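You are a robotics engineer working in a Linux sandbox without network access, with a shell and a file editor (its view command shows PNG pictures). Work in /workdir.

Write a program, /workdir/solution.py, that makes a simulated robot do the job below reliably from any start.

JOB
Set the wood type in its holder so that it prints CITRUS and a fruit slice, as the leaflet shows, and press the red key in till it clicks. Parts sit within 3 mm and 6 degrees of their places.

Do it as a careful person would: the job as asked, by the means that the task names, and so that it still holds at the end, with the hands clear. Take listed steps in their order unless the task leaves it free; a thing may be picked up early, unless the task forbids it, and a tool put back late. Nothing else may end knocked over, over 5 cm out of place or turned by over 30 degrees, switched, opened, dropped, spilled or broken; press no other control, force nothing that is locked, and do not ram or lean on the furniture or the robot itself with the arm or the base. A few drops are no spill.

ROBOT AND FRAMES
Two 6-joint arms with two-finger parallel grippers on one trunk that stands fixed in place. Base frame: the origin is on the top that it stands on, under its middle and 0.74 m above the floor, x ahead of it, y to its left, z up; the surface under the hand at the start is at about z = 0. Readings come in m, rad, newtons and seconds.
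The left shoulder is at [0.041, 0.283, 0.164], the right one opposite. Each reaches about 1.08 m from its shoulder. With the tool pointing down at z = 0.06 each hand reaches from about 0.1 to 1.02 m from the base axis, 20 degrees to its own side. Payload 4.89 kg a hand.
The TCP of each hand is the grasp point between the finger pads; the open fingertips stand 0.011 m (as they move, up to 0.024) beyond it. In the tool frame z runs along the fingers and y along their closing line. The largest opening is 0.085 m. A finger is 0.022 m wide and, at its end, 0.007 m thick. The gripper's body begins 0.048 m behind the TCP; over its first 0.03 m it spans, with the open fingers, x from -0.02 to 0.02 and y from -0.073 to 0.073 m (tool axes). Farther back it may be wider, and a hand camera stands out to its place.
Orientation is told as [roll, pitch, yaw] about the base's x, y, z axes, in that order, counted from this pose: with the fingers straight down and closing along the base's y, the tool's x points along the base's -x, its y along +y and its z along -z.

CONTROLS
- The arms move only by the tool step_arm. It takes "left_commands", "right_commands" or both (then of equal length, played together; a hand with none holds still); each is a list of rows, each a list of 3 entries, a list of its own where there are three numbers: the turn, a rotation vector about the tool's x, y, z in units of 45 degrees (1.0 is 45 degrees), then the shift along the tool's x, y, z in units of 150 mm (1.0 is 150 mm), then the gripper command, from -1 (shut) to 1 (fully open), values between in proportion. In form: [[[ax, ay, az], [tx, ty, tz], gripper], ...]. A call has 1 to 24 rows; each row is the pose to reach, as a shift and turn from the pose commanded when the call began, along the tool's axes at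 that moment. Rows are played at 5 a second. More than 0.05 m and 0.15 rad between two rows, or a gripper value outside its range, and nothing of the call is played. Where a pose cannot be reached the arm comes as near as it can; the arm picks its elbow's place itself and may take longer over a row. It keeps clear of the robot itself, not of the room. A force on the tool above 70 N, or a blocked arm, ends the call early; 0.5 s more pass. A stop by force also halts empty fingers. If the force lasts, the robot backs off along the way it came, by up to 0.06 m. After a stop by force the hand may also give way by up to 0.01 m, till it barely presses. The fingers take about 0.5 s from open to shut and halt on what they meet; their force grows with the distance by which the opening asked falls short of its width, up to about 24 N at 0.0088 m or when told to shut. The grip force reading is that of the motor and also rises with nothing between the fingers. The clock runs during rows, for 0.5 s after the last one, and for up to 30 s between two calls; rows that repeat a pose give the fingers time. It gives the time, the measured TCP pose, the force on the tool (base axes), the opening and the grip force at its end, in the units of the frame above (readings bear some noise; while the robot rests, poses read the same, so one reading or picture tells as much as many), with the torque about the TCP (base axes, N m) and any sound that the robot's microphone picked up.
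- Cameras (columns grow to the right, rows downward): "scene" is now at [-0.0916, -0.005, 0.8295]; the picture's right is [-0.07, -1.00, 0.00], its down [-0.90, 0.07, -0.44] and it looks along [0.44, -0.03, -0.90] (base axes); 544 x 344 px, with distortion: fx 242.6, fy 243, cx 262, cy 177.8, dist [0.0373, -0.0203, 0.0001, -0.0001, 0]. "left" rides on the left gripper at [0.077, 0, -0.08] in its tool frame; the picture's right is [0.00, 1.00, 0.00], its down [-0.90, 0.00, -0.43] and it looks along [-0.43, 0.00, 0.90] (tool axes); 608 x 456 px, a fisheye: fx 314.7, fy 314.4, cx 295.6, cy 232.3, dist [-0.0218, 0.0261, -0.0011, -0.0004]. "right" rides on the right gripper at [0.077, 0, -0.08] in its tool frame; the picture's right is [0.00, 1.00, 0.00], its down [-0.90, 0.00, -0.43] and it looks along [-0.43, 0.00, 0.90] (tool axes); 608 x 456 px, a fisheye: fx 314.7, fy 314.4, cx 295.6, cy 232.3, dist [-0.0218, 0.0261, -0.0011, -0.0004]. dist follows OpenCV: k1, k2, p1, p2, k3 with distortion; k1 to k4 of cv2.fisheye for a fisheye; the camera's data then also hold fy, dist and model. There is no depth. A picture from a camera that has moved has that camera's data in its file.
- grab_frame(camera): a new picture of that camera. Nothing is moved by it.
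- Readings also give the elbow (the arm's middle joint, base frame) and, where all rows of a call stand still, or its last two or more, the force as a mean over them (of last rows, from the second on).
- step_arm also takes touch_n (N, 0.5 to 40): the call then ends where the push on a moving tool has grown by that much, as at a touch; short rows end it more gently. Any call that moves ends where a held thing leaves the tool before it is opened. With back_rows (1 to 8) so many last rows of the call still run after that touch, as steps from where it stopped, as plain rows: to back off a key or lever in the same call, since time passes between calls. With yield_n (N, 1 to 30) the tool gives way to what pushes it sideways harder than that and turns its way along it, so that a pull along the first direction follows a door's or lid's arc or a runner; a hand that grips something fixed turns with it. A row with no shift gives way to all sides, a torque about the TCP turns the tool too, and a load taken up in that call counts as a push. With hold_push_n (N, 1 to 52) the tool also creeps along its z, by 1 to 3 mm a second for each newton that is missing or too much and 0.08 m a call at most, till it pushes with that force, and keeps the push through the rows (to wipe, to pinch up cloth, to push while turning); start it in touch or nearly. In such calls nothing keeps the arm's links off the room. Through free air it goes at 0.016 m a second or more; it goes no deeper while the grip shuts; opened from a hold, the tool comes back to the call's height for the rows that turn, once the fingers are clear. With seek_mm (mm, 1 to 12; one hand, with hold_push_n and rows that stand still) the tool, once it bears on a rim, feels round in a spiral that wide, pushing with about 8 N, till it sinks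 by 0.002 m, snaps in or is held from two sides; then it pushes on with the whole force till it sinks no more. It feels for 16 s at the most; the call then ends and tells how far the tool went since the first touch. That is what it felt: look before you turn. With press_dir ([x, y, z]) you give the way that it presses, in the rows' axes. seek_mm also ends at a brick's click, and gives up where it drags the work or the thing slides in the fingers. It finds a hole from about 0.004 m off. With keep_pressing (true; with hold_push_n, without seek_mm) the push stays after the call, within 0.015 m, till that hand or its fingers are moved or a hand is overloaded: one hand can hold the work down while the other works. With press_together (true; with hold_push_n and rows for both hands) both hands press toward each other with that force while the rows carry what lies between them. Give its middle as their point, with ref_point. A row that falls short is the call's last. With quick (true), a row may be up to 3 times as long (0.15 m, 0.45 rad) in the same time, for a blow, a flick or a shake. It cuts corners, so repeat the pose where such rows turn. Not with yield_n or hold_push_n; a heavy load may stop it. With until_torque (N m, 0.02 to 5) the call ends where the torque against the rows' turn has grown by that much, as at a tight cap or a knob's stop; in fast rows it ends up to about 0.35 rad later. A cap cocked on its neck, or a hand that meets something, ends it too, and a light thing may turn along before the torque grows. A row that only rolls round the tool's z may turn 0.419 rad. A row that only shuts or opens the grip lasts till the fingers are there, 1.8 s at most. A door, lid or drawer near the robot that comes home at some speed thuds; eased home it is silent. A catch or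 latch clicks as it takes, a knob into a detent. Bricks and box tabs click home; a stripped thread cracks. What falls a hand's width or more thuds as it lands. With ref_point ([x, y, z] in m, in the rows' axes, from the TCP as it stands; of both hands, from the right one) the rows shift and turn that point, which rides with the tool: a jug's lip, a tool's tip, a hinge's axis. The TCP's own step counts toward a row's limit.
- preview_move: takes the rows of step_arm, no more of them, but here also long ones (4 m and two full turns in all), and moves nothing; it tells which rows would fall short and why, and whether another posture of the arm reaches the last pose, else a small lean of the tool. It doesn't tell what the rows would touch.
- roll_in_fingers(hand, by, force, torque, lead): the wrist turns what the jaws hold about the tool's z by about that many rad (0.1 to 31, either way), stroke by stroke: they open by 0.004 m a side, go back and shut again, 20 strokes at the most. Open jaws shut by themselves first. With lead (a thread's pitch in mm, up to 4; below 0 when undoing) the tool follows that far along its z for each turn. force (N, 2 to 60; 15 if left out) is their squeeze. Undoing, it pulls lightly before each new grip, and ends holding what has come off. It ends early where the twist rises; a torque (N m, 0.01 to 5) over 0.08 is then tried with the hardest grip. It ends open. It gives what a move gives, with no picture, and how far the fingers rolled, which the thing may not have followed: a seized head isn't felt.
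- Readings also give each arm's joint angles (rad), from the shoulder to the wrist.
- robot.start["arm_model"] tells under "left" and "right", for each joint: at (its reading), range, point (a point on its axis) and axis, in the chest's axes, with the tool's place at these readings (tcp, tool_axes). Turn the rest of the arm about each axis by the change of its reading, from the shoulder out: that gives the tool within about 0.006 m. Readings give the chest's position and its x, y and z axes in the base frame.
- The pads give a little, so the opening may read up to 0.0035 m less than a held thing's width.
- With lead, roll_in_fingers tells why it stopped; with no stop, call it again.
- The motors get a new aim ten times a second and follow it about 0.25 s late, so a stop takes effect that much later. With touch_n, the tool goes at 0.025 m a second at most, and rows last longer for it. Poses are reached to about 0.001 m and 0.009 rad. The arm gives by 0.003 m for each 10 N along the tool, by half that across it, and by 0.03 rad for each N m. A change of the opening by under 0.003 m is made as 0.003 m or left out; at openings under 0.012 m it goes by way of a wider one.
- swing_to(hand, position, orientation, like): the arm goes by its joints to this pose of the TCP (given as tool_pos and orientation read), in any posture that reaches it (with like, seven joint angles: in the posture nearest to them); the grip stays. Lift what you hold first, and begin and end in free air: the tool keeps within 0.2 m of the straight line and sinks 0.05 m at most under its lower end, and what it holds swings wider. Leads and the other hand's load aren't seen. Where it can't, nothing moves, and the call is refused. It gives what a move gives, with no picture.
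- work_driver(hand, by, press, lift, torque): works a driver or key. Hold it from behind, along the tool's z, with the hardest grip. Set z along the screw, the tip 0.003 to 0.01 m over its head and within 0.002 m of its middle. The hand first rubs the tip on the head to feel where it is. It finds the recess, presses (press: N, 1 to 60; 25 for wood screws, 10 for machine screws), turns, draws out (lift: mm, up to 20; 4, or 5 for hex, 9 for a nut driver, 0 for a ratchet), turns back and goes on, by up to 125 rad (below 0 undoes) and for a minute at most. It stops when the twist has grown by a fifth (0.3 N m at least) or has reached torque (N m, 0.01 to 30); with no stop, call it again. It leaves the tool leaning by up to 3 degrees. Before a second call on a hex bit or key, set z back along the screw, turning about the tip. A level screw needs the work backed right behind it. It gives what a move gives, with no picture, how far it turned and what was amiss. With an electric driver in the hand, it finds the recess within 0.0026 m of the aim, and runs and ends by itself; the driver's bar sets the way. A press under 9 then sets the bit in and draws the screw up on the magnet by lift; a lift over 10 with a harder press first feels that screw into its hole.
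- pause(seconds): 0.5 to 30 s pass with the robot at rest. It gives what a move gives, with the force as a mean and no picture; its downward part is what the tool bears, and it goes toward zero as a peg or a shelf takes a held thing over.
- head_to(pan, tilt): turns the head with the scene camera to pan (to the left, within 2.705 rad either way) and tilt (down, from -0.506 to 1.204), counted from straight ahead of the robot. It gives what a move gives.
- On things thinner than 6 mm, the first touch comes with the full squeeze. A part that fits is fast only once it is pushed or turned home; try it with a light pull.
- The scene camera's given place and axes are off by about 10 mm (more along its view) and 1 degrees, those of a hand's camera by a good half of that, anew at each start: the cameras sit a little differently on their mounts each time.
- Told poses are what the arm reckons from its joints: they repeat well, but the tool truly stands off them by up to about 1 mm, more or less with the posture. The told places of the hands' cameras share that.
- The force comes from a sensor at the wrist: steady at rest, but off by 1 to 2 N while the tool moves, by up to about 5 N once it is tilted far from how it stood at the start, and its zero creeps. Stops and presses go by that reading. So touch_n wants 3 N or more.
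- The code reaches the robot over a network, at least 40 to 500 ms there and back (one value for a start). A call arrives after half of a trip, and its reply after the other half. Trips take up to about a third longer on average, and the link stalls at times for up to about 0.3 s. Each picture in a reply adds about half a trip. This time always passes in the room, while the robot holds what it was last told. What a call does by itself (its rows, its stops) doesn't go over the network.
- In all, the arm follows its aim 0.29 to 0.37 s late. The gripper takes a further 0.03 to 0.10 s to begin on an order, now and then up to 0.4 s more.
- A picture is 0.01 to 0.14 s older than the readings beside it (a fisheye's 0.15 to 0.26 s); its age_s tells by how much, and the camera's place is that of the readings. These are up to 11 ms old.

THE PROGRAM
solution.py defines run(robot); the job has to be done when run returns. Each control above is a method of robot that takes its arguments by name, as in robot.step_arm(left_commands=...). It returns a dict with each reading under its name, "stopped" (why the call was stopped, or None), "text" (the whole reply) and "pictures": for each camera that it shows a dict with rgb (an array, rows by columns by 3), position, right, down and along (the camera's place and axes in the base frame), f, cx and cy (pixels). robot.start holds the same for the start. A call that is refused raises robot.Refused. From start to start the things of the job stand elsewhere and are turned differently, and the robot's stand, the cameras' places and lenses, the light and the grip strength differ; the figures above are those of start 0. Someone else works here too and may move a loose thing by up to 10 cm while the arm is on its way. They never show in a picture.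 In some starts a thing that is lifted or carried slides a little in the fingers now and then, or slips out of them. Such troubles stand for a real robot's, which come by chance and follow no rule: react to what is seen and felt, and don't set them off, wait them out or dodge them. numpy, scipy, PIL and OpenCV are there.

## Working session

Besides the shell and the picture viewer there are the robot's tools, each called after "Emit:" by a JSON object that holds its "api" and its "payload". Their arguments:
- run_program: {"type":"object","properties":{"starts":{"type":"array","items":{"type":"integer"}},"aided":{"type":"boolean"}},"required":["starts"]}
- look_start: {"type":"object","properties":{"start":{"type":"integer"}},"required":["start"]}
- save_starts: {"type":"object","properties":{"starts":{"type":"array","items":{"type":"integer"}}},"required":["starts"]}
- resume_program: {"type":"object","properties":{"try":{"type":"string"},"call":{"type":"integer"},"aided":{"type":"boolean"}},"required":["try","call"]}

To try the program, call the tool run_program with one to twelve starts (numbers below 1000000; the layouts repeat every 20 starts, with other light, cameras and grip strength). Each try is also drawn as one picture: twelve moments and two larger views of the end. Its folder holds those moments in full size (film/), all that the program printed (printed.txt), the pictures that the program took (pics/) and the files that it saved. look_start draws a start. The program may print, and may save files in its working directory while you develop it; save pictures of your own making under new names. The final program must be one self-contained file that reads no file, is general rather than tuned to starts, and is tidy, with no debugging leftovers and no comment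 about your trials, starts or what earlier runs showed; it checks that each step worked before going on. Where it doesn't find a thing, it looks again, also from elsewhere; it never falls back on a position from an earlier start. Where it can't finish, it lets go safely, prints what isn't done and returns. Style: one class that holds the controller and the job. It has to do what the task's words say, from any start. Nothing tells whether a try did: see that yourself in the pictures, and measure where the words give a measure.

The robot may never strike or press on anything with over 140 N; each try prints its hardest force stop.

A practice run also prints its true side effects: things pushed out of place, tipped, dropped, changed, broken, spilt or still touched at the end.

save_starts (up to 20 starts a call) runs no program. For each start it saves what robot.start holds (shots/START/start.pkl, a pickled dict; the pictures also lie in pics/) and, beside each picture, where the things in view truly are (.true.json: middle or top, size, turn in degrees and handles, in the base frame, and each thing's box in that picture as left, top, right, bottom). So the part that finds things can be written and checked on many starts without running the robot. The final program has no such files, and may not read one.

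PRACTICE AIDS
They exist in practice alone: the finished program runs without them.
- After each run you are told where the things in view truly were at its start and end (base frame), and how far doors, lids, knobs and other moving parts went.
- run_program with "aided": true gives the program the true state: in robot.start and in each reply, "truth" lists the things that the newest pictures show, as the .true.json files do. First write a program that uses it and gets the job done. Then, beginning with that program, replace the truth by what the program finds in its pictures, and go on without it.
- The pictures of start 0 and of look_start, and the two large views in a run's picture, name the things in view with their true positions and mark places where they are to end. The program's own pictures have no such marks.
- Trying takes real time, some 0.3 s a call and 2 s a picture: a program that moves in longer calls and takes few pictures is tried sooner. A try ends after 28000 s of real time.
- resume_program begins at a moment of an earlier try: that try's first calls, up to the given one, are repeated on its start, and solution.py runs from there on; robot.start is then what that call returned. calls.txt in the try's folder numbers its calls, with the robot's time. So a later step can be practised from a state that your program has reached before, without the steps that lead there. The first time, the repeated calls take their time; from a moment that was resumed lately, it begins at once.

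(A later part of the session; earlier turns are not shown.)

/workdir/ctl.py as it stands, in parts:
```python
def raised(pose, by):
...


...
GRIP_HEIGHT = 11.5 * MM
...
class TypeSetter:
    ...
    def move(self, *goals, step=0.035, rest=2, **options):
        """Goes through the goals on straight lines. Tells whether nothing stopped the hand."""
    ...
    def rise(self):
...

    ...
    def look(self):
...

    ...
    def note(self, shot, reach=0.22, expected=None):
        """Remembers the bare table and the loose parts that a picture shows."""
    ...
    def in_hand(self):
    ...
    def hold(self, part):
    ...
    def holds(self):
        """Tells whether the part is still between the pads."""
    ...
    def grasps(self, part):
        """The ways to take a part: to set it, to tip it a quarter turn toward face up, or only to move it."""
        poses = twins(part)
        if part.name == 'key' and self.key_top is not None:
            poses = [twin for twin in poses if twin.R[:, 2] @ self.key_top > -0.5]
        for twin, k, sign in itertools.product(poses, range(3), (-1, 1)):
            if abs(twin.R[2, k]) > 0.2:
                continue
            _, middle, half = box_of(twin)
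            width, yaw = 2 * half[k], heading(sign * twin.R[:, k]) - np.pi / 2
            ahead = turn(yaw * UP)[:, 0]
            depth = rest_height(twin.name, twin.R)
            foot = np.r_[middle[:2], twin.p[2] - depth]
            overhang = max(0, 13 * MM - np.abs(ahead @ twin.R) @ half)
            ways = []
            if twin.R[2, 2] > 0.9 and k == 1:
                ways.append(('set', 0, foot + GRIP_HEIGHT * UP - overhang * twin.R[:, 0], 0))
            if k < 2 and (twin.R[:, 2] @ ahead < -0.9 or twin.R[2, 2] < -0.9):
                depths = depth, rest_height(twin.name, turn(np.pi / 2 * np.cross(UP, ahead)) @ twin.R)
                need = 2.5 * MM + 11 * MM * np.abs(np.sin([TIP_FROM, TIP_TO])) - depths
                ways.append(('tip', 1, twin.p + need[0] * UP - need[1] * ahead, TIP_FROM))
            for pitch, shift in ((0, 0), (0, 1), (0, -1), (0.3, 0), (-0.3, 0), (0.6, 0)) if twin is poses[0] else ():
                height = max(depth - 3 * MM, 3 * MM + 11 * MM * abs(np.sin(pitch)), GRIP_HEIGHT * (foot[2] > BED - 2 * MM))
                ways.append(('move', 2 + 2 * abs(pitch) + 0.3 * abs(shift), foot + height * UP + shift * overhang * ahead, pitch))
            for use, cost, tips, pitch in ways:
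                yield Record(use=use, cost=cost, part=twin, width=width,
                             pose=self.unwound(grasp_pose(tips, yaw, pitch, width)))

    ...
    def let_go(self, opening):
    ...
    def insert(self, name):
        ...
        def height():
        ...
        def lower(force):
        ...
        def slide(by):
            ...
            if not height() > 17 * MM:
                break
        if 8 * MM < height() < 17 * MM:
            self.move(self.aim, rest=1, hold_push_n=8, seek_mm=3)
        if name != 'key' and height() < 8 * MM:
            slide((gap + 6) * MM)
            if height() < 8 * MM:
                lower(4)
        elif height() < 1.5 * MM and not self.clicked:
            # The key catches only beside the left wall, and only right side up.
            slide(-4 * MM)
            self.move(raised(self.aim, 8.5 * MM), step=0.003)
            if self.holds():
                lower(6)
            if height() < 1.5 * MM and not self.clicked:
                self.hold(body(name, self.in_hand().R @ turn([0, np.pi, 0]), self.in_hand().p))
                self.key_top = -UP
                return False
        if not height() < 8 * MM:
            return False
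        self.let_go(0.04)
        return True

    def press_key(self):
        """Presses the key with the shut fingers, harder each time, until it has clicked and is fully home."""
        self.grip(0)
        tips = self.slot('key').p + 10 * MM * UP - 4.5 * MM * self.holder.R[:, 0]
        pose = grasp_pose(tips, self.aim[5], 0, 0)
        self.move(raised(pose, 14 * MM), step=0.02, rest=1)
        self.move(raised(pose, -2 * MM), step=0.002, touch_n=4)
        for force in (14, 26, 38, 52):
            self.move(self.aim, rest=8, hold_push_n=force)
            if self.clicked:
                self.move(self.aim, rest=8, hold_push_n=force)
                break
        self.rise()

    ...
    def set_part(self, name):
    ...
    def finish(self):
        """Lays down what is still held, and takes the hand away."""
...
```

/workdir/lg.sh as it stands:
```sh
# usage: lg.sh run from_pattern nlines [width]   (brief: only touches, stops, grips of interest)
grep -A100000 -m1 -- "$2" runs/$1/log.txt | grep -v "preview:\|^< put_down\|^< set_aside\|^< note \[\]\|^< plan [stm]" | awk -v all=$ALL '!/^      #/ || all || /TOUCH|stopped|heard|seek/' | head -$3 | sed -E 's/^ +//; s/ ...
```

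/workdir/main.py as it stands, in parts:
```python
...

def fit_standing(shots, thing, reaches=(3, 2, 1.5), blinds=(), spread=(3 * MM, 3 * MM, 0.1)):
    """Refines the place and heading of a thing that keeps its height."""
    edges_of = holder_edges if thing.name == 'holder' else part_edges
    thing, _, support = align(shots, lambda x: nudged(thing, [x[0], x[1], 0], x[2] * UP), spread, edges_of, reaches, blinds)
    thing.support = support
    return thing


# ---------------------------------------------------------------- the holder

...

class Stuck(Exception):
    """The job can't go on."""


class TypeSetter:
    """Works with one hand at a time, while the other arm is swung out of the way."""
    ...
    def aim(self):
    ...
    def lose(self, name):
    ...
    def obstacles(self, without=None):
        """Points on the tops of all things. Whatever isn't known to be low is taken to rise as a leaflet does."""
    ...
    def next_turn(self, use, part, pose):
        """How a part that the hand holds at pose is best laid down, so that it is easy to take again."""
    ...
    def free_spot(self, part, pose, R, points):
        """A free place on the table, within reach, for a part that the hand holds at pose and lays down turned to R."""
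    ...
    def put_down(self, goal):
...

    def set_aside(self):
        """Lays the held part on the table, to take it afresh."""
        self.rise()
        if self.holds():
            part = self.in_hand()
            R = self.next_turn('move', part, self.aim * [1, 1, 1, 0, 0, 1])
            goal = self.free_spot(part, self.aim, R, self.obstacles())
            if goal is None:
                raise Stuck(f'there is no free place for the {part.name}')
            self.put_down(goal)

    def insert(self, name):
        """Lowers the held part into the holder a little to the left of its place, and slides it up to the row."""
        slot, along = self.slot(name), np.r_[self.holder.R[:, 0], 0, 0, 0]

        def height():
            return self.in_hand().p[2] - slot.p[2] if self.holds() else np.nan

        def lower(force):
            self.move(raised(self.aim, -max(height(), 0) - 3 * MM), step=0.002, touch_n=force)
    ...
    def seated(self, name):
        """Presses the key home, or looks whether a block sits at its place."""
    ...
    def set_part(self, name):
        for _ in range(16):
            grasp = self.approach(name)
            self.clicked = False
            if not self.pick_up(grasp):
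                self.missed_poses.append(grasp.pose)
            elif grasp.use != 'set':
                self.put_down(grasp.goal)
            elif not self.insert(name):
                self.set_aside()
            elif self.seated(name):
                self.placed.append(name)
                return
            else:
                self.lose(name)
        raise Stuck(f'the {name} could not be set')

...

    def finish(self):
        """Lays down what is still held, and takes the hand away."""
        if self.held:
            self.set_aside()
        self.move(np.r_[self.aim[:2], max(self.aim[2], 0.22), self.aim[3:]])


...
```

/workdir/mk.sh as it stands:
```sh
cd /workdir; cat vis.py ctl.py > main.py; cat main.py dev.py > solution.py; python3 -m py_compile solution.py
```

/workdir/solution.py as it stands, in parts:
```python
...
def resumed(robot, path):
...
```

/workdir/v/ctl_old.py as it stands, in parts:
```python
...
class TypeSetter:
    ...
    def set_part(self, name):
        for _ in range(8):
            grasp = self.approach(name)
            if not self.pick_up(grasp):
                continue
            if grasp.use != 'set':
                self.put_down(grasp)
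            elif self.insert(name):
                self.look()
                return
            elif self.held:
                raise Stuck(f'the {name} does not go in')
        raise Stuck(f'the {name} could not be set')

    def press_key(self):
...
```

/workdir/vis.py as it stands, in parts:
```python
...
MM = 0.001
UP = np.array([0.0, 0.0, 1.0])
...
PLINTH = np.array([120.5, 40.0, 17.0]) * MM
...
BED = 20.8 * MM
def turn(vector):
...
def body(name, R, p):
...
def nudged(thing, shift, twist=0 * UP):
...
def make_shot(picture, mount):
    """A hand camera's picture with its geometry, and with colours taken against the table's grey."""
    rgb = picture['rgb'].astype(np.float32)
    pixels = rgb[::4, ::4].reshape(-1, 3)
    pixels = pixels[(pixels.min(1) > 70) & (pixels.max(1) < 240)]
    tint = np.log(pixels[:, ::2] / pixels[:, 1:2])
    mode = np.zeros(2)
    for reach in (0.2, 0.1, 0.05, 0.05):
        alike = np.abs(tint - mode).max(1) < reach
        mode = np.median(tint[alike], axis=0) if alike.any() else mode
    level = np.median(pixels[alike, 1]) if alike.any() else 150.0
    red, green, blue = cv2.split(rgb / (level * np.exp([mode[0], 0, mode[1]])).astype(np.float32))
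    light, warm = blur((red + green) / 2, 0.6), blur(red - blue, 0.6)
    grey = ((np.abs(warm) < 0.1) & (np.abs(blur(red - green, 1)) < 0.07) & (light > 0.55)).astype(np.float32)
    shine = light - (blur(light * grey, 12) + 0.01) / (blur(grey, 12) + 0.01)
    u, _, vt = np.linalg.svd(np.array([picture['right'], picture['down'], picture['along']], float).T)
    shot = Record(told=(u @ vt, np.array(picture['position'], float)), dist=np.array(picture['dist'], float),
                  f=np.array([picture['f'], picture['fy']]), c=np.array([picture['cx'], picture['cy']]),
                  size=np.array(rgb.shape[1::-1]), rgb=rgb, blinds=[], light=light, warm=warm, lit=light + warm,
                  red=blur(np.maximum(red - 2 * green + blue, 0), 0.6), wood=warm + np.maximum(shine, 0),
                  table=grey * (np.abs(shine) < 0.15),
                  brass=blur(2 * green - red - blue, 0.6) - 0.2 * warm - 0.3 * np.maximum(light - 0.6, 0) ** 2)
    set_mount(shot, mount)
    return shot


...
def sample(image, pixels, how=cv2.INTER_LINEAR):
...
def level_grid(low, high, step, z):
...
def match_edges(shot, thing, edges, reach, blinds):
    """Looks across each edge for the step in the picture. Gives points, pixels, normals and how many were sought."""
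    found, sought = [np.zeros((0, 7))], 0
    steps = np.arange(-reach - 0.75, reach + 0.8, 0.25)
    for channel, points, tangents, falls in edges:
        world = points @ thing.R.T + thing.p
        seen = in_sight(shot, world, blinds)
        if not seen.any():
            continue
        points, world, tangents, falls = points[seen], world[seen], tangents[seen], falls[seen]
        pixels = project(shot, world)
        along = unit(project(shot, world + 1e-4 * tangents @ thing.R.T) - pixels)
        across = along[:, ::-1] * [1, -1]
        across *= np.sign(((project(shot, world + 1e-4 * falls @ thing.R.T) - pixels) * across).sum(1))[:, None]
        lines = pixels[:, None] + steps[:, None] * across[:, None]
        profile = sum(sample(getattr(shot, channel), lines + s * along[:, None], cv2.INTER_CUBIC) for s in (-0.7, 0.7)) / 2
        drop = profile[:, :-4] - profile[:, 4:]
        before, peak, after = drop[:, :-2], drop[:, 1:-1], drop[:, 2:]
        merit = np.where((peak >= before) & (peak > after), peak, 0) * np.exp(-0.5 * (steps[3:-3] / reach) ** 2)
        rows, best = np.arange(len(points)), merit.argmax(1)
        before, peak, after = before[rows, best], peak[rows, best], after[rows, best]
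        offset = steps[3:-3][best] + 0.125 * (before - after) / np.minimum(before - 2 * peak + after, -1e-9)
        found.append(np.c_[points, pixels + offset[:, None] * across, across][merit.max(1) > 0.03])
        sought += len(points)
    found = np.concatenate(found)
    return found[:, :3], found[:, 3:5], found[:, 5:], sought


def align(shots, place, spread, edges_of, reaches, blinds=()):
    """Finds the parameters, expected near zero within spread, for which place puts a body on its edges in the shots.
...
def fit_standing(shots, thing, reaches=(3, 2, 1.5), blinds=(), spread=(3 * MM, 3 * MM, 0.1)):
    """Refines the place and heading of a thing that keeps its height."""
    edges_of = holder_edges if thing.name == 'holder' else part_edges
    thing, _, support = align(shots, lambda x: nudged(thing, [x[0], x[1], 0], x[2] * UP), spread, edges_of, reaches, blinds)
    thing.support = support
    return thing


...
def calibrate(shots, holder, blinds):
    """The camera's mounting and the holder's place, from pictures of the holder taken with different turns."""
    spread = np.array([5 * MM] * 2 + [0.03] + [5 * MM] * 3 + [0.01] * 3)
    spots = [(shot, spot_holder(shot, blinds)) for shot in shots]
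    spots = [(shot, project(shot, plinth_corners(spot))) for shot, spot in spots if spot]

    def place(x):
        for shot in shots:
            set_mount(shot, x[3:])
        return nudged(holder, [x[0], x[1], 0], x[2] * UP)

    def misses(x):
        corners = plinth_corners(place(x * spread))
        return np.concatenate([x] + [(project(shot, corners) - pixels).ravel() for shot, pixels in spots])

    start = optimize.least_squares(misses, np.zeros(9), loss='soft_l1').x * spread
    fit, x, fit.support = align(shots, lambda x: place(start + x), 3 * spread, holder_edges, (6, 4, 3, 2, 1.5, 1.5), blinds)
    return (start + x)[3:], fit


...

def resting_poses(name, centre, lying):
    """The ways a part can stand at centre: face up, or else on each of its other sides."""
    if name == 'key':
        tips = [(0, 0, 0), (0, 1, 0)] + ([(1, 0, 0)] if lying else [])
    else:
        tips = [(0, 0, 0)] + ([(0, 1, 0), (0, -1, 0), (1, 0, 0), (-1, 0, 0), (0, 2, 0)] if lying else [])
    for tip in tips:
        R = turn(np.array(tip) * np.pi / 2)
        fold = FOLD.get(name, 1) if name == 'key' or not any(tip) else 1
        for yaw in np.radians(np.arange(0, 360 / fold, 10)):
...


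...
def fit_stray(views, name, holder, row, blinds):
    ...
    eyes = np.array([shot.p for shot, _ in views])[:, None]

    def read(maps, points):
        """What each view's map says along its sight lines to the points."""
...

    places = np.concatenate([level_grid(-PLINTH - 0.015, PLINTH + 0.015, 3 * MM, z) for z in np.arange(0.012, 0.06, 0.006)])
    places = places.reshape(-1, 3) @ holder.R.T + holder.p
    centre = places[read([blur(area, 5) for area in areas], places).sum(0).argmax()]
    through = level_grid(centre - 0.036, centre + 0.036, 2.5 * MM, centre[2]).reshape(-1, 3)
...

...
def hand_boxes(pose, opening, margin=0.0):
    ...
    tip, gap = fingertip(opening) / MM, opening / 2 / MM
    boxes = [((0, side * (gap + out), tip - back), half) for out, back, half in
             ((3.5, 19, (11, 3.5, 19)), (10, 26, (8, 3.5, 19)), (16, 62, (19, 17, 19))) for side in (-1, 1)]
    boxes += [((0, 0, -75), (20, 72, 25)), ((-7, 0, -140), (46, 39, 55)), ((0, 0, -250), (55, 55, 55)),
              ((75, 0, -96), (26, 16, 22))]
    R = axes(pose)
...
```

```bash
cd /workdir && python3 - <<'E'
import re
v=open('vis.py').read()
old=v[v.index('def resting_poses'):v.index('    for tip in tips:')]
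new='''def resting_poses(name, centre, lying):
    """The ways a part can stand at centre: face up, or else on each of its other sides or propped on its sign."""
    if name == 'key':
        tips = [(0, 0, 0), (0, 1, 0)] + ([(1, 0, 0)] if lying else [])
    else:
        tips = [(0, 0, 0)] + ([(0, 1, 0), (0, -1, 0), (1, 0, 0), (-1, 0, 0), (0, 2, 0)] if lying else [])
        tips += [(0, 2.51, 0)] if lying and name in ('C', 'slice') else []
'''
v=v.replace(old,new)
v=v.replace("size=np.array(rgb.shape[1::-1]), rgb=rgb, blinds=[]","size=np.array(rgb.shape[1::-1]), blinds=[]")
open('vis.py','w').write(v)
c=open('ctl.py').read()
old=c[c.index("        elif height() < 1.5 * MM and not self.clicked:\n            # The key"):c.index("        if not height() < 8 * MM:\n            return False\n        self.let_go(0.04)")]
new='''        elif height() < 8 * MM and not self.clicked:
            # The key meets its catch only beside the left wall, and only right side up.
            slide(-4 * MM)
            if height() < 1.5 * MM and not self.clicked:
                self.move(raised(self.aim, 8.5 * MM), step=0.003)
                if self.holds():
                    lower(6)
            if height() < 1.5 * MM and not self.clicked:
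                self.hold(body(name, self.in_hand().R @ turn([0, np.pi, 0]), self.in_hand().p))
                self.key_top = -UP
                return False
'''
c=c.replace(old,new)
c=c.replace('''                self.move(self.aim, rest=8, hold_push_n=force)
                break
        self.rise()
''','''                self.move(self.aim, rest=8, hold_push_n=force)
                break
        self.move(self.aim, rest=5, hold_push_n=3)
        self.rise()
''')
open('ctl.py','w').write(c)
E
sh mk.sh; cat >> solution.py <<'E'
def run(robot):
    job = resumed(robot,'/workdir/runs/030_start50/s682.pkl'); job.reply = job.robot.pause(seconds=0.5)
    job.note(job.look(), 0.15)
    job.set_part('key'); job.finish()
E
```

```text
(no output)
```

Emit:
{"api": "resume_program", "payload": {"try": "030_start50", "call": 682}}

```text
start 50: the program ran to its end; ended at 1479 s after 27 calls; force stops 0; side effects: none; picture: runs/031_start50/film.png
truly, at the start (base frame, m): letter c block middle [0.347, -0.073, 0.012], turned -32.0 degrees; letter i block middle [0.179, 0.144, 0.012], turned 73.0 degrees; letter t block middle [0.137, -0.022, 0.012], turned 109.0 degrees; letter r block middle [0.403, 0.024, 0.012], turned 18.0 degrees; letter u block middle [0.321, -0.209, 0.012], turned 66.0 degrees; letter s block middle [0.127, 0.05, 0.012], turned -152.0 degrees; fruit slice block middle [0.37, 0.206, 0.012], turned -108.0 degrees; locking key middle [0.192, -0.153, 0.008], turned -81.0 degrees; leaflet middle [0.572, 0.112, 0.133], turned -85.0 degrees; letter o block middle [0.313, 0.278, 0.012], turned -95.0 degrees; blue whole pan middle [0.354, -0.406, 0.006], turned -82.0 degrees; yellow whole pan middle [0.288, -0.326, 0.006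], turned -98.0 degrees; black whole pan middle [0.355, -0.46, 0.006], turned -92.0 degrees; orange whole pan middle [0.288, -0.38, 0.006], turned -98.0 degrees
truly, at the end (base frame, m): letter c block middle [0.265, -0.035, 0.033], turned -90.0 degrees; letter i block middle [0.265, -0.018, 0.033], turned -90.0 degrees; letter t block middle [0.265, -0.002, 0.033], turned -90.0 degrees; letter r block middle [0.265, 0.019, 0.033], turned -90.0 degrees; letter u block middle [0.265, 0.042, 0.033], turned -90.0 degrees; letter s block middle [0.265, 0.063, 0.033], turned -90.0 degrees; fruit slice block middle [0.264, 0.087, 0.033], turned 91.0 degrees; locking key middle [0.264, 0.111, 0.031], turned 90.0 degrees; letter o block middle [0.313, 0.278, 0.012], turned -95.0 degrees; leaflet middle [0.572, 0.112, 0.133], turned -85.0 degrees; letter e block middle [0.236, -0.213, 0.012], turned -97.0 degrees
truly, parts that move: white card box inner wall turns from 90 (shut) to 0 (open) degrees: -0 at the start, -0 to -0 on the way, -0 at the end; white card box wall top turns from 90 (shut) to 0 (open) degrees: -0 at the start, -0 to -0 on the way, -0 at the end; white card box front wall turns from 90 (shut) to 0 (open) degrees: -0 at the start, -0 to -0 on the way, -0 at the end
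```

```bash
cd /workdir; sed -E 's/^ +//; s/, /,/g' runs/031_start50/log.txt | cut -c1-200 | sed -n 8,45p
```

```text
> pick_up set key@[380.1,-0.9,10.0]/[0.0,0.0,89.6] pose [380.1,-5.9,35.1] [0.0,0.0,-90.0] open 44
#6 t1433.9 l n4 [380.2,-6.0,47.6] [-0.1,0.0,-90.4] o43.6 F[0.0,0.1,0.1] T[0.01,-0.02,0.01]   
#7 t1435.7 l n4 [380.0,-6.1,34.4] [-0.1,0.0,-90.4] o43.6 F[0.3,0.3,0.2] T[-0.04,0.03,0.01] {'touch_n': 5}  
#8 t1437.5 l n3 [380.1,-6.1,34.5] [-0.1,-0.1,-90.4] o30.1 F[0.6,0.2,0.2] T[-0.03,0.06,0.01]   
#9 t1439.6 l n6 [380.0,-6.1,88.1] [-0.1,-0.1,-90.4] o30.1 F[0.4,-0.2,-0.9] T[0.04,0.03,-0.02]   
< pick_up True  cpu0.0
> insert key
#10 t1445.4 l n24 [276.6,102.9,87.2] [-0.1,-0.2,70.3] o30.1 F[0.2,0.0,-0.5] T[0.03,0.01,-0.01]   
#11 t1447.3 l n5 [263.5,116.5,88.3] [-0.2,-0.1,90.3] o30.1 F[0.5,-0.2,-0.1] T[0.06,0.04,-0.01]   
#12 t1448.7 l n2 [263.4,116.2,81.1] [-0.2,-0.1,90.2] o30.1 F[0.1,-0.1,0.4] T[0.04,0.0,0.01]   
#13 t1451.8 l n12 [264.2,115.8,59.7] [-0.1,-0.1,90.2] o30.1 F[0.9,-0.6,-2.7] T[-0.04,0.02,-0.01] {'touch_n': 8} stopped in row 12 (left hand): TOUCH 
#14 t1453.5 l n3 [264.2,115.8,59.7] [-0.1,-0.1,90.2] o30.1 F[0.2,-0.3,-4.0] T[-0.02,0.01,0.0]   
#15 t1454.9 l n5 [264.2,116.5,60.5] [-0.1,-0.3,90.2] o30.1 F[-0.4,2.6,0.2] T[0.05,0.03,-0.02] {'touch_n': 4} stopped in row 3 (left hand): TOUCH 
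#16 t1456.7 l n5 [264.2,116.9,60.5] [-0.1,0.4,90.2] o30.1 F[-0.6,-0.2,-0.8] T[0.0,-0.06,0.0] {'touch_n': 6} stopped in row 5 (left hand): TOUCH 
#17 t1458.2 l n3 [264.2,116.9,60.5] [-0.1,0.4,90.2] o30.1 F[-0.3,0.1,-0.2] T[0.0,-0.04,0.0]   
#18 t1460.0 l n3 [264.2,116.9,60.5] [-0.1,0.4,90.2] o40.0 F[-0.2,0.0,-0.4] T[0.02,-0.04,0.0]   
#19 t1461.7 l n4 [264.1,116.8,88.1] [-0.1,0.4,90.2] o40.0 F[0.2,0.6,-0.9] T[-0.06,0.01,-0.02]   
< insert True  cpu0.1
> press_key
#20 t1463.4 l n3 [264.1,116.8,88.1] [-0.1,0.4,90.2] o0.0 F[0.2,0.6,-0.7] T[-0.06,0.01,-0.01]   
#21 t1464.8 l n2 [263.9,114.5,78.7] [-0.2,-0.1,90.2] o0.0 F[0.3,0.6,0.3] T[-0.07,0.01,0.0]   
#22 t1466.9 l n10 [263.8,114.5,69.8] [-0.2,-0.1,90.2] o0.0 F[0.4,0.1,1.1] T[-0.02,-0.01,0.02] {'touch_n': 4} stopped in row 7 (left hand): TOUCH 
#23 t1469.7 l n9 [264.0,114.2,64.7] [-0.2,0.0,90.2] o0.0 F[-3.4,2.7,13.7] T[-0.01,0.05,0.01] {'hold_push_n': 14}  [('heard','snap')]
#24 t1472.4 l n9 [264.0,114.2,64.7] [-0.2,0.0,90.2] o0.0 F[-3.5,2.6,13.7] T[0.01,0.02,0.0] {'hold_push_n': 14}  
#25 t1474.5 l n6 [264.0,114.2,64.8] [-0.2,-0.1,90.2] o0.0 F[-1.2,1.2,3.9] T[-0.02,-0.02,0.0] {'hold_push_n': 3}  
#26 t1476.2 l n4 [264.0,114.7,88.0] [-0.2,-0.1,90.2] o0.0 F[0.0,0.1,-0.9] T[0.02,-0.02,-0.01]   
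< press_key None  cpu0.0
< set_part None  cpu0.7
#27 t1478.4 l n6 [264.2,114.4,219.7] [0.1,0.0,90.2] o0.0 F[0.0,0.3,-0.8] T[-0.03,-0.02,-0.02]   
```

```bash
cd /workdir && sh mk.sh; cat >> solution.py <<'E'
def run(robot):
    job = resumed(robot,'/workdir/runs/030_start50/s127.pkl'); job.reply = job.robot.pause(seconds=0.5)
    job.set_part('C'); job.finish()
E
```

```text
(no output)
```

Emit:
{"api": "resume_program", "payload": {"try": "030_start50", "call": 127}}

```text
start 50: the program ran to its end; ended at 404 s after 64 calls; force stops 0; side effects: none; picture: runs/032_start50/film.png
truly, at the start (base frame, m): letter c block middle [0.347, -0.073, 0.012], turned -32.0 degrees; letter i block middle [0.179, 0.144, 0.012], turned 73.0 degrees; letter t block middle [0.137, -0.022, 0.012], turned 109.0 degrees; letter r block middle [0.403, 0.024, 0.012], turned 18.0 degrees; letter u block middle [0.321, -0.209, 0.012], turned 66.0 degrees; letter s block middle [0.127, 0.05, 0.012], turned -152.0 degrees; fruit slice block middle [0.37, 0.206, 0.012], turned -108.0 degrees; locking key middle [0.192, -0.153, 0.008], turned -81.0 degrees; leaflet middle [0.572, 0.112, 0.133], turned -85.0 degrees; letter o block middle [0.313, 0.278, 0.012], turned -95.0 degrees; blue whole pan middle [0.354, -0.406, 0.006], turned -82.0 degrees; yellow whole pan middle [0.288, -0.326, 0.006], turned -98.0 degrees; black whole pan middle [0.355, -0.46, 0.006], turned -92.0 degrees; orange whole pan middle [0.288, -0.38, 0.006], turned -98.0 degrees
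truly, at the end (base frame, m): letter c block middle [0.265, -0.035, 0.033], turned -90.0 degrees; letter i block middle [0.179, 0.144, 0.012], turned 73.0 degrees; letter t block middle [0.137, -0.022, 0.012], turned 109.0 degrees; letter r block middle [0.403, 0.024, 0.012], turned 18.0 degrees; letter u block middle [0.321, -0.209, 0.012], turned 66.0 degrees; letter s block middle [0.127, 0.05, 0.012], turned -152.0 degrees; fruit slice block middle [0.37, 0.206, 0.012], turned -108.0 degrees; locking key middle [0.192, -0.153, 0.008], turned -81.0 degrees; letter e block middle [0.236, -0.213, 0.012], turned -97.0 degrees; leaflet middle [0.572, 0.112, 0.133], turned -85.0 degrees; yellow whole pan middle [0.288, -0.326, 0.006], turned -98.0 degrees; pink whole pan middle [0.222, -0.326, 0.006], turned -87.0 degrees; letter o block middle [0.313, 0.278, 0.012], turned -95.0 degrees; orange whole pan middle [0.288, -0.38, 0.006], turned -98.0 degrees; purple whole pan middle [0.222, -0.38, 0.006], turned -94.0 degrees; blue whole pan middle [0.354, -0.406, 0.006], turned -82.0 degrees
truly, parts that move: white card box inner wall turns from 90 (shut) to 0 (open) degrees: -0 at the start, -0 to -0 on the way, -0 at the end; white card box wall top turns from 90 (shut) to 0 (open) degrees: -0 at the start, -0 to -0 on the way, -0 at the end; white card box front wall turns from 90 (shut) to 0 (open) degrees: -0 at the start, -0 to -0 on the way, -0 at the end
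```

```bash
cd /workdir && sh lg.sh 032_start50 "set_part C" 400 150 | grep -v "^< look" | sed -E 's/< note.*(C@[^;]*).*/note \1/' | grep -v "^< note" | head -50
```

```text
> set_part C
> search_holder C 0.45
stray C@[197.4,-137.3,18.2]/[93.5,34.1,95.1] sc-0.24
note C@[375.6,-78.2,14.5]/[-180.0,-45.9,89.4] 
< search_holder None 
note C@[374.9,-76.7,14.5]/[180.0,-45.9,-87.8] sc0.99 su0.95
> pick_up move C@[374.9,-76.7,14.5]/[180.0,-45.9,-87.8] pose [374.9,-77.8,35.1] [0.0,0.0,-88.0] open 44
< pick_up True 
> put_down C@[380.0,-60.0,10.5]/[90.0,-90.0,0.0]
#26 r n10 [380.0,-45.9,26.0] [0.2,-44.2,-89.9] o30.1 F[-1.1,-1.5,-0.2] t3  TOUCH 
> pick_up tip C@[380.0,-60.0,10.5]/[90.0,-90.0,0.0] pose [380.0,-75.0,28.1] [0.0,-35.0,90.0] open 44
< pick_up True 
> put_down C@[380.0,-60.0,10.0]/[0.0,-0.0,90.0]
#41 r n11 [380.3,-42.2,25.7] [0.1,54.9,90.2] o30.1 F[-0.3,-2.1,-0.7] t3  TOUCH 
note C@[380.3,-59.3,10.0]/[0.0,0.0,90.1] sc0.96 su0.95] 
> pick_up set C@[380.3,-59.3,10.0]/[0.0,0.0,90.1] pose [380.3,-61.8,35.1] [-0.0,0.0,90.0] open 44
< pick_up True 
> insert C
#56 r n10 [265.0,-33.3,56.4] [-0.1,-0.1,-89.9] o30.1 F[-0.3,0.9,0.7] t4  TOUCH 
#57 r n6 [264.9,-33.6,56.5] [-0.1,0.3,-89.7] o30.1 F[-0.1,0.4,0.7] t6  TOUCH 
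#59 r n4 [264.9,-33.5,56.5] [-0.1,0.3,-89.7] o30.1 F[0.0,0.1,1.2] t4  TOUCH 
< insert True 
> is_set shot C
align [0.3,0.1,-0.1] 0.91
< is_set True 
< set_part None 
```

```bash
cd /workdir && python3 - <<'E'
c=open('ctl.py').read()
old=c[c.index("    def set_aside(self):"):c.index("    def insert(self, name):")]
new='''    def set_aside(self):
        """Lays down what the hand still holds: at a free place on the table, or else gently right below."""
        self.rise()
        if self.holds():
            part = self.in_hand()
            R = self.next_turn('move', part, self.aim * [1, 1, 1, 0, 0, 1])
            goal = self.free_spot(part, self.aim, R, self.obstacles())
            if goal:
                self.put_down(goal)
        if self.holds():
            self.move(raised(self.aim, -self.aim[2]), step=0.003, touch_n=3)
            self.lose(self.held.name)
            self.let_go(self.opening + 10 * MM)

'''
c=c.replace(old,new)
c=c.replace('''            elif not self.insert(name):
                self.set_aside()
            elif self.seated(name):
                self.placed.append(name)
                return
            else:
                self.lose(name)
''','''            elif self.insert(name):
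                if self.seated(name):
                    self.placed.append(name)
                    return
                self.lose(name)
            self.set_aside()
''')
old=c[c.index("    def finish(self):"):c.index("        self.move(np.r_[self.aim[:2], max(self.aim[2], 0.22)")]
c=c.replace(old,'''    def finish(self):
        """Empties the hand and takes it away."""
        self.set_aside()
''')
c=c.replace('''class Stuck(Exception):
    """The job can't go on."""


''','')
c=c.replace('Stuck','RuntimeError')
open('ctl.py','w').write(c)
E
grep -n Stuck dev.py drop.py; sh mk.sh; awk 'length>120{print FILENAME": "FNR": "length}' vis.py ctl.py | tr '\n' ';'; python3 - <<'E'
import ast,re
s=open('/workdir/main.py').read(); t=ast.parse(s)
names=[n.name for n in ast.walk(t) if isinstance(n,ast.FunctionDef)]+[x.id for n in t.body if isinstance(n,ast.Assign) for tg in n.targets for x in ast.walk(tg) if isinstance(x,ast.Name)]
print('\nunused',[n for n in names if len(re.findall(r'\b'+n+r'\b',s))<2])
attrs=set(re.findall(r'self\.(\w+)',s)); print([a for a in attrs if len(re.findall(r'\b'+a+r'\b',s))<2])
E
cat drop.py
```

```text
vis.py: 311: 123;vis.py: 351: 124;vis.py: 407: 124;vis.py: 513: 126;vis.py: 555: 124;ctl.py: 393: 123;ctl.py: 394: 130;
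unused ['run', '__init__']
[]

import os
def run(robot):
    rng = np.random.default_rng(int.from_bytes(os.urandom(4), 'little'))
    _insert = TypeSetter.insert; done = {}
    def insert(self, name):
        if done.get(name, 0) < DROPS.get(name, 0):
            done[name] = done.get(name, 0) + 1
            x = self.slot(name).p + self.holder.R @ [rng.uniform(-0.035, 0.03), rng.normal() * 0.016, 0]
            if rng.random() < 0.45: x = x + (self.aim[:3] - x) * rng.uniform(0.2, 0.9)
            pose = np.r_[x[:2], TRAVEL_Z, 0, 0, self.aim[5] + rng.uniform(-0.8, 0.8)]
            if self.travel(pose):
                log('DROP', r1((x - self.holder.p) @ self.holder.R, 1000, 0)[:2])
                self.openings[self.hand] = 0.05
                self.move(self.aim + np.r_[rng.normal(size=2) * 0.012, 0, 0, 0, rng.normal() * 0.15], step=0.01)
                self.lose(name)
                return False
        return _insert(self, name)
    TypeSetter.insert = insert
    spy = Spy(robot)
    try: _run(spy)
    except Exception: log(traceback.format_exc()); print(traceback.format_exc()[-300:])
```

```bash
cd /workdir && python3 - <<'E'
v=open('vis.py').read()
def rep(s,a,b):
    assert s.count(a)==1,a
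    return s.replace(a,b)
v=rep(v,'''        profile = sum(sample(getattr(shot, channel), lines + s * along[:, None], cv2.INTER_CUBIC) for s in (-0.7, 0.7)) / 2
''','''        image = getattr(shot, channel)
        profile = sum(sample(image, lines + s * along[:, None], cv2.INTER_CUBIC) for s in (-0.7, 0.7)) / 2
''')
v=rep(v,'''    thing, _, support = align(shots, lambda x: nudged(thing, [x[0], x[1], 0], x[2] * UP), spread, edges_of, reaches, blinds)
    thing.support = support
    return thing
''','''    fit, _, fit.support = align(shots, lambda x: nudged(thing, [x[0], x[1], 0], x[2] * UP), spread, edges_of,
                                reaches, blinds)
    return fit
''')
v=rep(v,'''    fit, x, fit.support = align(shots, lambda x: place(start + x), 3 * spread, holder_edges, (6, 4, 3, 2, 1.5, 1.5), blinds)
''','''    fit, x, fit.support = align(shots, lambda x: place(start + x), 3 * spread, holder_edges,
                                (6, 4, 3, 2, 1.5, 1.5), blinds)
''')
v=rep(v,'''    places = np.concatenate([level_grid(-PLINTH - 0.015, PLINTH + 0.015, 3 * MM, z) for z in np.arange(0.012, 0.06, 0.006)])
    places = places.reshape(-1, 3) @ holder.R.T + holder.p
''','''    places = [level_grid(-PLINTH - 0.015, PLINTH + 0.015, 3 * MM, z) for z in np.arange(0.012, 0.06, 0.006)]
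    places = np.reshape(places, (-1, 3)) @ holder.R.T + holder.p
''')
v=rep(v,'''    boxes = [((0, side * (gap + out), tip - back), half) for out, back, half in
             ((3.5, 19, (11, 3.5, 19)), (10, 26, (8, 3.5, 19)), (16, 62, (19, 17, 19))) for side in (-1, 1)]
''','''    finger = [(3.5, 19, (11, 3.5, 19)), (10, 26, (8, 3.5, 19)), (16, 62, (19, 17, 19))]
    boxes = [((0, side * (gap + out), tip - back), half) for out, back, half in finger for side in (-1, 1)]
''')
open('vis.py','w').write(v)
c=open('ctl.py').read()
c=rep(c,'''                height = max(depth - 3 * MM, 3 * MM + 11 * MM * abs(np.sin(pitch)), GRIP_HEIGHT * (foot[2] > BED - 2 * MM))
                ways.append(('move', 2 + 2 * abs(pitch) + 0.3 * abs(shift), foot + height * UP + shift * overhang * ahead, pitch))
''','''                over_rim = GRIP_HEIGHT * (foot[2] > BED - 2 * MM)
                height = max(depth - 3 * MM, 3 * MM + 11 * MM * abs(np.sin(pitch)), over_rim)
                tips = foot + height * UP + shift * overhang * ahead
                ways.append(('move', 2 + 2 * abs(pitch) + 0.3 * abs(shift), tips, pitch))
''')
open('ctl.py','w').write(c)
E
awk 'length>120{print FILENAME": "FNR": "$0}' vis.py ctl.py
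```

```text
vis.py: 515:         fit = fit_standing([shot], body(guess.name, guess.R, shot.p + ray * (guess.p[2] - shot.p[2]) / ray[2]), blinds=blinds)
```

```bash
cd /workdir && python3 - <<'E'
v=open('vis.py').read()
a='''        fit = fit_standing([shot], body(guess.name, guess.R, shot.p + ray * (guess.p[2] - shot.p[2]) / ray[2]), blinds=blinds)
'''
assert a in v
v=v.replace(a,'''        place = shot.p + ray * (guess.p[2] - shot.p[2]) / ray[2]
        fit = fit_standing(shot, blinds, body(guess.name, guess.R, place))
''')
old=v[v.index('def fit_standing'):v.index('# ---------------------------------------------------------------- the holder')]
v=v.replace(old,'''def fit_standing(shot, blinds, part):
    """Refines the place and heading of a part that keeps its height."""
    fit, _, fit.support = align([shot], lambda x: nudged(part, [x[0], x[1], 0], x[2] * UP), [3 * MM, 3 * MM, 0.1],
                                part_edges, (3, 2, 1.5), blinds)
    return fit


''')
open('vis.py','w').write(v)
E
grep -n "fit_standing" vis.py ctl.py; sh mk.sh; python3 -c "import main"; (echo "DROPS = dict.fromkeys(['C','R','slice','key'], 1)"; cat drop.py) >> solution.py; cp main.py keep_033_main.py
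```

```text
vis.py:349:def fit_standing(shot, blinds, part):
vis.py:515:        fit = fit_standing(shot, blinds, body(guess.name, guess.R, place))
```

Emit:
{"api": "run_program", "payload": {"starts": [58,59,60,61,62,63]}}

```text
start 58: the program ran to its end; ended at 767 s after 438 calls; force stops 0; side effects: none; picture: runs/033_start58/film.png
truly, at the start (base frame, m): letter c block middle [0.123, 0.198, 0.012], turned 93.0 degrees; letter i block middle [0.438, -0.096, 0.012], turned -154.0 degrees; letter t block middle [0.381, -0.234, 0.012], turned -138.0 degrees; letter r block middle [0.181, 0.137, 0.012], turned 61.0 degrees; letter u block middle [0.332, -0.176, 0.012], turned 42.0 degrees; letter s block middle [0.201, -0.049, 0.012], turned 111.0 degrees; fruit slice block middle [0.175, 0.017, 0.012], turned -162.0 degrees; locking key middle [0.203, -0.299, 0.008], turned 92.0 degrees; leaflet middle [0.581, -0.039, 0.133], turned -87.0 degrees; blue whole pan middle [0.391, -0.455, 0.006], turned -80.0 degrees; yellow whole pan middle [0.321, -0.378, 0.006], turned -95.0 degrees; orange whole pan middle [0.324, -0.432, 0.006], turned -95.0 degrees; black whole pan middle [0.394, -0.509, 0.006], turned -89.0 degrees; brown whole pan middle [0.327, -0.486, 0.006], turned -81.0 degrees; letter e block middle [0.264, -0.268, 0.012], turned -94.0 degrees; pink whole pan middle [0.255, -0.382, 0.006], turned -84.0 degrees
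truly, at the end (base frame, m): letter c block middle [0.284, -0.089, 0.033], turned -87.0 degrees; letter i block middle [0.284, -0.072, 0.033], turned 93.0 degrees; letter t block middle [0.282, -0.056, 0.033], turned -87.0 degrees; letter r block middle [0.281, -0.035, 0.033], turned -87.0 degrees; letter u block middle [0.28, -0.012, 0.033], turned -87.0 degrees; letter s block middle [0.279, 0.009, 0.033], turned 93.0 degrees; fruit slice block middle [0.277, 0.033, 0.033], turned 3.0 degrees; locking key middle [0.276, 0.058, 0.031], turned 93.0 degrees; letter o block middle [0.317, 0.226, 0.012], turned -92.0 degrees; leaflet middle [0.581, -0.039, 0.133], turned -87.0 degrees; letter e block middle [0.264, -0.268, 0.012], turned -94.0 degrees; yellow whole pan middle [0.321, -0.378, 0.006], turned -95.0 degrees; pink whole pan middle [0.255, -0.382, 0.006], turned -84.0 degrees
truly, parts that move: white card box inner wall turns from 90 (shut) to 0 (open) degrees: -0 at the start, -0 to -0 on the way, -0 at the end

start 59: the program ran to its end; ended at 1403 s after 652 calls; force stops 0; side effects: none; picture: runs/033_start59/film.png
truly, at the start (base frame, m): letter c block middle [0.433, 0.228, 0.012], turned -1.0 degrees; letter i block middle [0.446, -0.203, 0.012], turned -52.0 degrees; letter t block middle [0.37, -0.212, 0.012], turned 172.0 degrees; letter r block middle [0.39, 0.003, 0.012], turned 110.0 degrees; letter u block middle [0.333, -0.134, 0.012], turned 144.0 degrees; letter s block middle [0.099, -0.025, 0.012], turned 1.0 degrees; fruit slice block middle [0.318, 0.188, 0.012], turned -175.0 degrees; locking key middle [0.336, -0.269, 0.008], turned 57.0 degrees; leaflet middle [0.568, 0.067, 0.133], turned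 -94.0 degrees; letter o block middle [0.333, 0.264, 0.012], turned -99.0 degrees; yellow whole pan middle [0.258, -0.335, 0.006], turned -103.0 degrees; blue whole pan middle [0.318, -0.42, 0.006], turned -87.0 degrees; letter e block middle [0.216, -0.218, 0.012], turned -101.0 degrees; orange whole pan middle [0.254, -0.388, 0.006], turned -103.0 degrees; black whole pan middle [0.314, -0.474, 0.006], turned -96.0 degrees; pink whole pan middle [0.192, -0.329, 0.006], turned -92.0 degrees
truly, at the end (base frame, m): letter c block middle [0.26, -0.043, 0.033], turned -94.0 degrees; letter i block middle [0.261, -0.026, 0.033], turned 86.0 degrees; letter t block middle [0.262, -0.01, 0.033], turned -94.0 degrees; letter r block middle [0.264, 0.011, 0.033], turned -94.0 degrees; letter u block middle [0.265, 0.033, 0.033], turned -94.0 degrees; letter s block middle [0.267, 0.054, 0.033], turned -94.0 degrees; fruit slice block middle [0.269, 0.079, 0.033], turned -4.0 degrees; locking key middle [0.271, 0.104, 0.031], turned -94.0 degrees; letter o block middle [0.333, 0.264, 0.012], turned -99.0 degrees; leaflet middle [0.568, 0.067, 0.133], turned -94.0 degrees; letter e block middle [0.216, -0.218, 0.012], turned -101.0 degrees; yellow whole pan middle [0.258, -0.335, 0.006], turned -103.0 degrees; pink whole pan middle [0.192, -0.329, 0.006], turned -92.0 degrees
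truly, parts that move: white card box left front ear turns from 90 (shut) to 0 (open) degrees: -0 at the start, -0 to -0 on the way, -0 at the end

start 60: the program ran to its end; ended at 738 s after 412 calls; force stops 0; side effects: none; picture: runs/033_start60/film.png
truly, at the start (base frame, m): letter c block middle [0.287, 0.096, 0.012], turned 159.0 degrees; letter i block middle [0.42, -0.209, 0.012], turned 40.0 degrees; letter t block middle [0.231, 0.115, 0.012], turned -38.0 degrees; letter r block middle [0.199, -0.053, 0.012], turned -125.0 degrees; letter u block middle [0.362, -0.194, 0.012], turned -86.0 degrees; letter s block middle [0.386, 0.022, 0.012], turned 147.0 degrees; fruit slice block middle [0.436, -0.046, 0.012], turned 94.0 degrees; locking key middle [0.402, -0.346, 0.008], turned 130.0 degrees; leaflet middle [0.59, -0.075, 0.133], turned -84.0 degrees; letter o block middle [0.313, 0.164, 0.012], turned -91.0 degrees; letter e block middle [0.267, -0.33, 0.012], turned -93.0 degrees; yellow whole pan middle [0.326, -0.44, 0.006], turned -94.0 degrees
truly, at the end (base frame, m): letter c block middle [0.285, -0.151, 0.033], turned -86.0 degrees; letter i block middle [0.284, -0.134, 0.033], turned 94.0 degrees; letter t block middle [0.283, -0.118, 0.033], turned -86.0 degrees; letter r block middle [0.281, -0.097, 0.033], turned -86.0 degrees; letter u block middle [0.279, -0.074, 0.033], turned -86.0 degrees; letter s block middle [0.279, -0.053, 0.033], turned 94.0 degrees; fruit slice block middle [0.276, -0.029, 0.033], turned -86.0 degrees; locking key middle [0.275, -0.004, 0.031], turned -86.0 degrees; letter o block middle [0.313, 0.164, 0.012], turned -91.0 degrees; letter e block middle [0.267,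 -0.33, 0.012], turned -93.0 degrees; leaflet middle [0.59, -0.075, 0.133], turned -84.0 degrees; yellow whole pan middle [0.326, -0.44, 0.006], turned -94.0 degrees; pink whole pan middle [0.26, -0.444, 0.006], turned -83.0 degrees

start 61: the program ran to its end; ended at 816 s after 412 calls; force stops 0; side effects: none; picture: runs/033_start61/film.png
truly, at the start (base frame, m): letter c block middle [0.167, -0.061, 0.012], turned 162.0 degrees; letter i block middle [0.209, -0.195, 0.012], turned -175.0 degrees; letter t block middle [0.442, -0.17, 0.012], turned -64.0 degrees; letter r block middle [0.371, 0.158, 0.012], turned 94.0 degrees; letter u block middle [0.295, -0.096, 0.012], turned -2.0 degrees; letter s block middle [0.368, 0.213, 0.012], turned -16.0 degrees; fruit slice block middle [0.393, -0.018, 0.012], turned 47.0 degrees; locking key middle [0.364, 0.037, 0.008], turned 176.0 degrees; leaflet middle [0.583, 0.108, 0.133], turned -88.0 degrees; leaflet middle [0.592, -0.621, 0.133], turned -90.0 degrees; black whole pan middle [0.366, -0.419, 0.006], turned -92.0 degrees; blue whole pan middle [0.366, -0.365, 0.006], turned -83.0 degrees
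truly, at the end (base frame, m): letter c block middle [0.278, 0.007, 0.033], turned -90.0 degrees; letter i block middle [0.279, 0.024, 0.033], turned -90.0 degrees; letter t block middle [0.278, 0.04, 0.033], turned -90.0 degrees; letter r block middle [0.278, 0.061, 0.033], turned -90.0 degrees; letter u block middle [0.279, 0.084, 0.033], turned -90.0 degrees; letter s block middle [0.279, 0.105, 0.033], turned 90.0 degrees; fruit slice block middle [0.279, 0.129, 0.033], turned 0.0 degrees; locking key middle [0.279, 0.154, 0.031], turned -90.0 degrees; letter o block middle [0.329, 0.319, 0.012], turned -95.0 degrees; letter e block middle [0.249, -0.171, 0.012], turned -97.0 degrees; leaflet middle [0.583, 0.108, 0.133], turned -88.0 degrees; yellow whole pan middle [0.3, -0.284, 0.006], turned -98.0 degrees; pink whole pan middle [0.234, -0.284, 0.006], turned -87.0 degrees

start 62: the program ran to its end; ended at 1006 s after 478 calls; force stops 0; side effects: none; picture: runs/033_start62/film.png
truly, at the start (base frame, m): letter c block middle [0.329, 0.317, 0.012], turned 159.0 degrees; letter i block middle [0.271, -0.156, 0.012], turned 4.0 degrees; letter t block middle [0.403, -0.052, 0.012], turned -64.0 degrees; letter r block middle [0.385, 0.14, 0.012], turned -163.0 degrees; letter u block middle [0.316, -0.125, 0.012], turned 84.0 degrees; letter s block middle [0.324, 0.104, 0.012], turned 109.0 degrees; fruit slice block middle [0.183, 0.304, 0.012], turned -36.0 degrees; locking key middle [0.131, -0.084, 0.008], turned -79.0 degrees; leaflet middle [0.548, 0.071, 0.133], turned -84.0 degrees; letter e block middle [0.216, -0.201, 0.012], turned -95.0 degrees; letter o block middle [0.277, 0.292, 0.012], turned -93.0 degrees
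truly, at the end (base frame, m): letter c block middle [0.24, -0.023, 0.033], turned -88.0 degrees; letter i block middle [0.239, -0.006, 0.033], turned -88.0 degrees; letter t block middle [0.238, 0.011, 0.033], turned -88.0 degrees; letter r block middle [0.237, 0.032, 0.033], turned -88.0 degrees; letter u block middle [0.237, 0.054, 0.033], turned -88.0 degrees; letter s block middle [0.236, 0.075, 0.033], turned -88.0 degrees; fruit slice block middle [0.235, 0.1, 0.033], turned -88.0 degrees; locking key middle [0.234, 0.125, 0.031], turned 92.0 degrees; letter o block middle [0.277, 0.292, 0.012], turned -93.0 degrees; letter e block middle [0.216, -0.201, 0.012], turned -95.0 degrees; leaflet middle [0.548, 0.071, 0.133], turned -84.0 degrees; yellow whole pan middle [0.271, -0.312, 0.006], turned -96.0 degrees; pink whole pan middle [0.205, -0.314, 0.006], turned -85.0 degrees
truly, parts that move: white card box inner wall turns from 90 (shut) to 0 (open) degrees: -0 at the start, -0 to -0 on the way, -0 at the end; white card box wall top turns from 90 (shut) to 0 (open) degrees: -0 at the start, -0 to -0 on the way, -0 at the end; white card box front wall turns from 90 (shut) to 0 (open) degrees: -0 at the start, -0 to -0 on the way, -0 at the end

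start 63: the program ran to its end; ended at 993 s after 545 calls; force stops 0; side effects: none; picture: runs/033_start63/film.png
truly, at the start (base frame, m): letter c block middle [0.335, 0.133, 0.012], turned -164.0 degrees; letter i block middle [0.396, -0.207, 0.012], turned 125.0 degrees; letter t block middle [0.419, -0.09, 0.012], turned -81.0 degrees; letter r block middle [0.387, 0.158, 0.012], turned -162.0 degrees; letter u block middle [0.127, 0.017, 0.012], turned 67.0 degrees; letter s block middle [0.182, 0.245, 0.012], turned 100.0 degrees; fruit slice block middle [0.397, -0.012, 0.012], turned 107.0 degrees; locking key middle [0.348, -0.114, 0.008], turned 8.0 degrees; leaflet middle [0.567, 0.118, 0.133], turned -81.0 degrees; letter o block middle [0.281, 0.311, 0.012], turned -89.0 degrees; blue whole pan middle [0.386, -0.366, 0.006], turned -77.0 degrees; yellow whole pan middle [0.312, -0.292, 0.006], turned -93.0 degrees; orange whole pan middle [0.317, -0.345, 0.006], turned -92.0 degrees; black whole pan middle [0.391, -0.419, 0.006], turned -86.0 degrees; letter e block middle [0.25, -0.184, 0.012], turned -91.0 degrees; brown whole pan middle [0.323, -0.399, 0.006], turned -78.0 degrees
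truly, at the end (base frame, m): letter c block middle [0.263, -0.005, 0.033], turned -84.0 degrees; letter i block middle [0.261, 0.012, 0.033], turned -84.0 degrees; letter t block middle [0.259, 0.029, 0.033], turned -84.0 degrees; letter r block middle [0.257, 0.049, 0.033], turned -84.0 degrees; letter u block middle [0.255, 0.072, 0.033], turned -84.0 degrees; letter s block middle [0.253, 0.093, 0.033], turned -84.0 degrees; fruit slice block middle [0.251, 0.117, 0.033], turned -174.0 degrees; locking key middle [0.248, 0.142, 0.031], turned 96.0 degrees; letter o block middle [0.281, 0.311, 0.012], turned -89.0 degrees; letter e block middle [0.25, -0.184, 0.012], turned -91.0 degrees; leaflet middle [0.567, 0.118, 0.133], turned -81.0 degrees; yellow whole pan middle [0.312, -0.292, 0.006], turned -93.0 degrees; pink whole pan middle [0.246, -0.298, 0.006], turned -82.0 degrees; pocket paint tin middle [0.013, 0.782, 0.009], turned -81.0 degrees
truly, parts that move: white card box inner wall turns from 90 (shut) to 0 (open) degrees: -0 at the start, -0 to -0 on the way, -0 at the end; white card box wall top turns from 90 (shut) to 0 (open) degrees: -0 at the start, -0 to -0 on the way, -0 at the end; white card box front wall turns from 90 (shut) to 0 (open) degrees: -0 at the start, -0 to -0 on the way, -0 at the end; white card box left front ear turns from 90 (shut) to 0 (open) degrees: -0 at the start, -0 to -0 on the way, -0 at the end
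```

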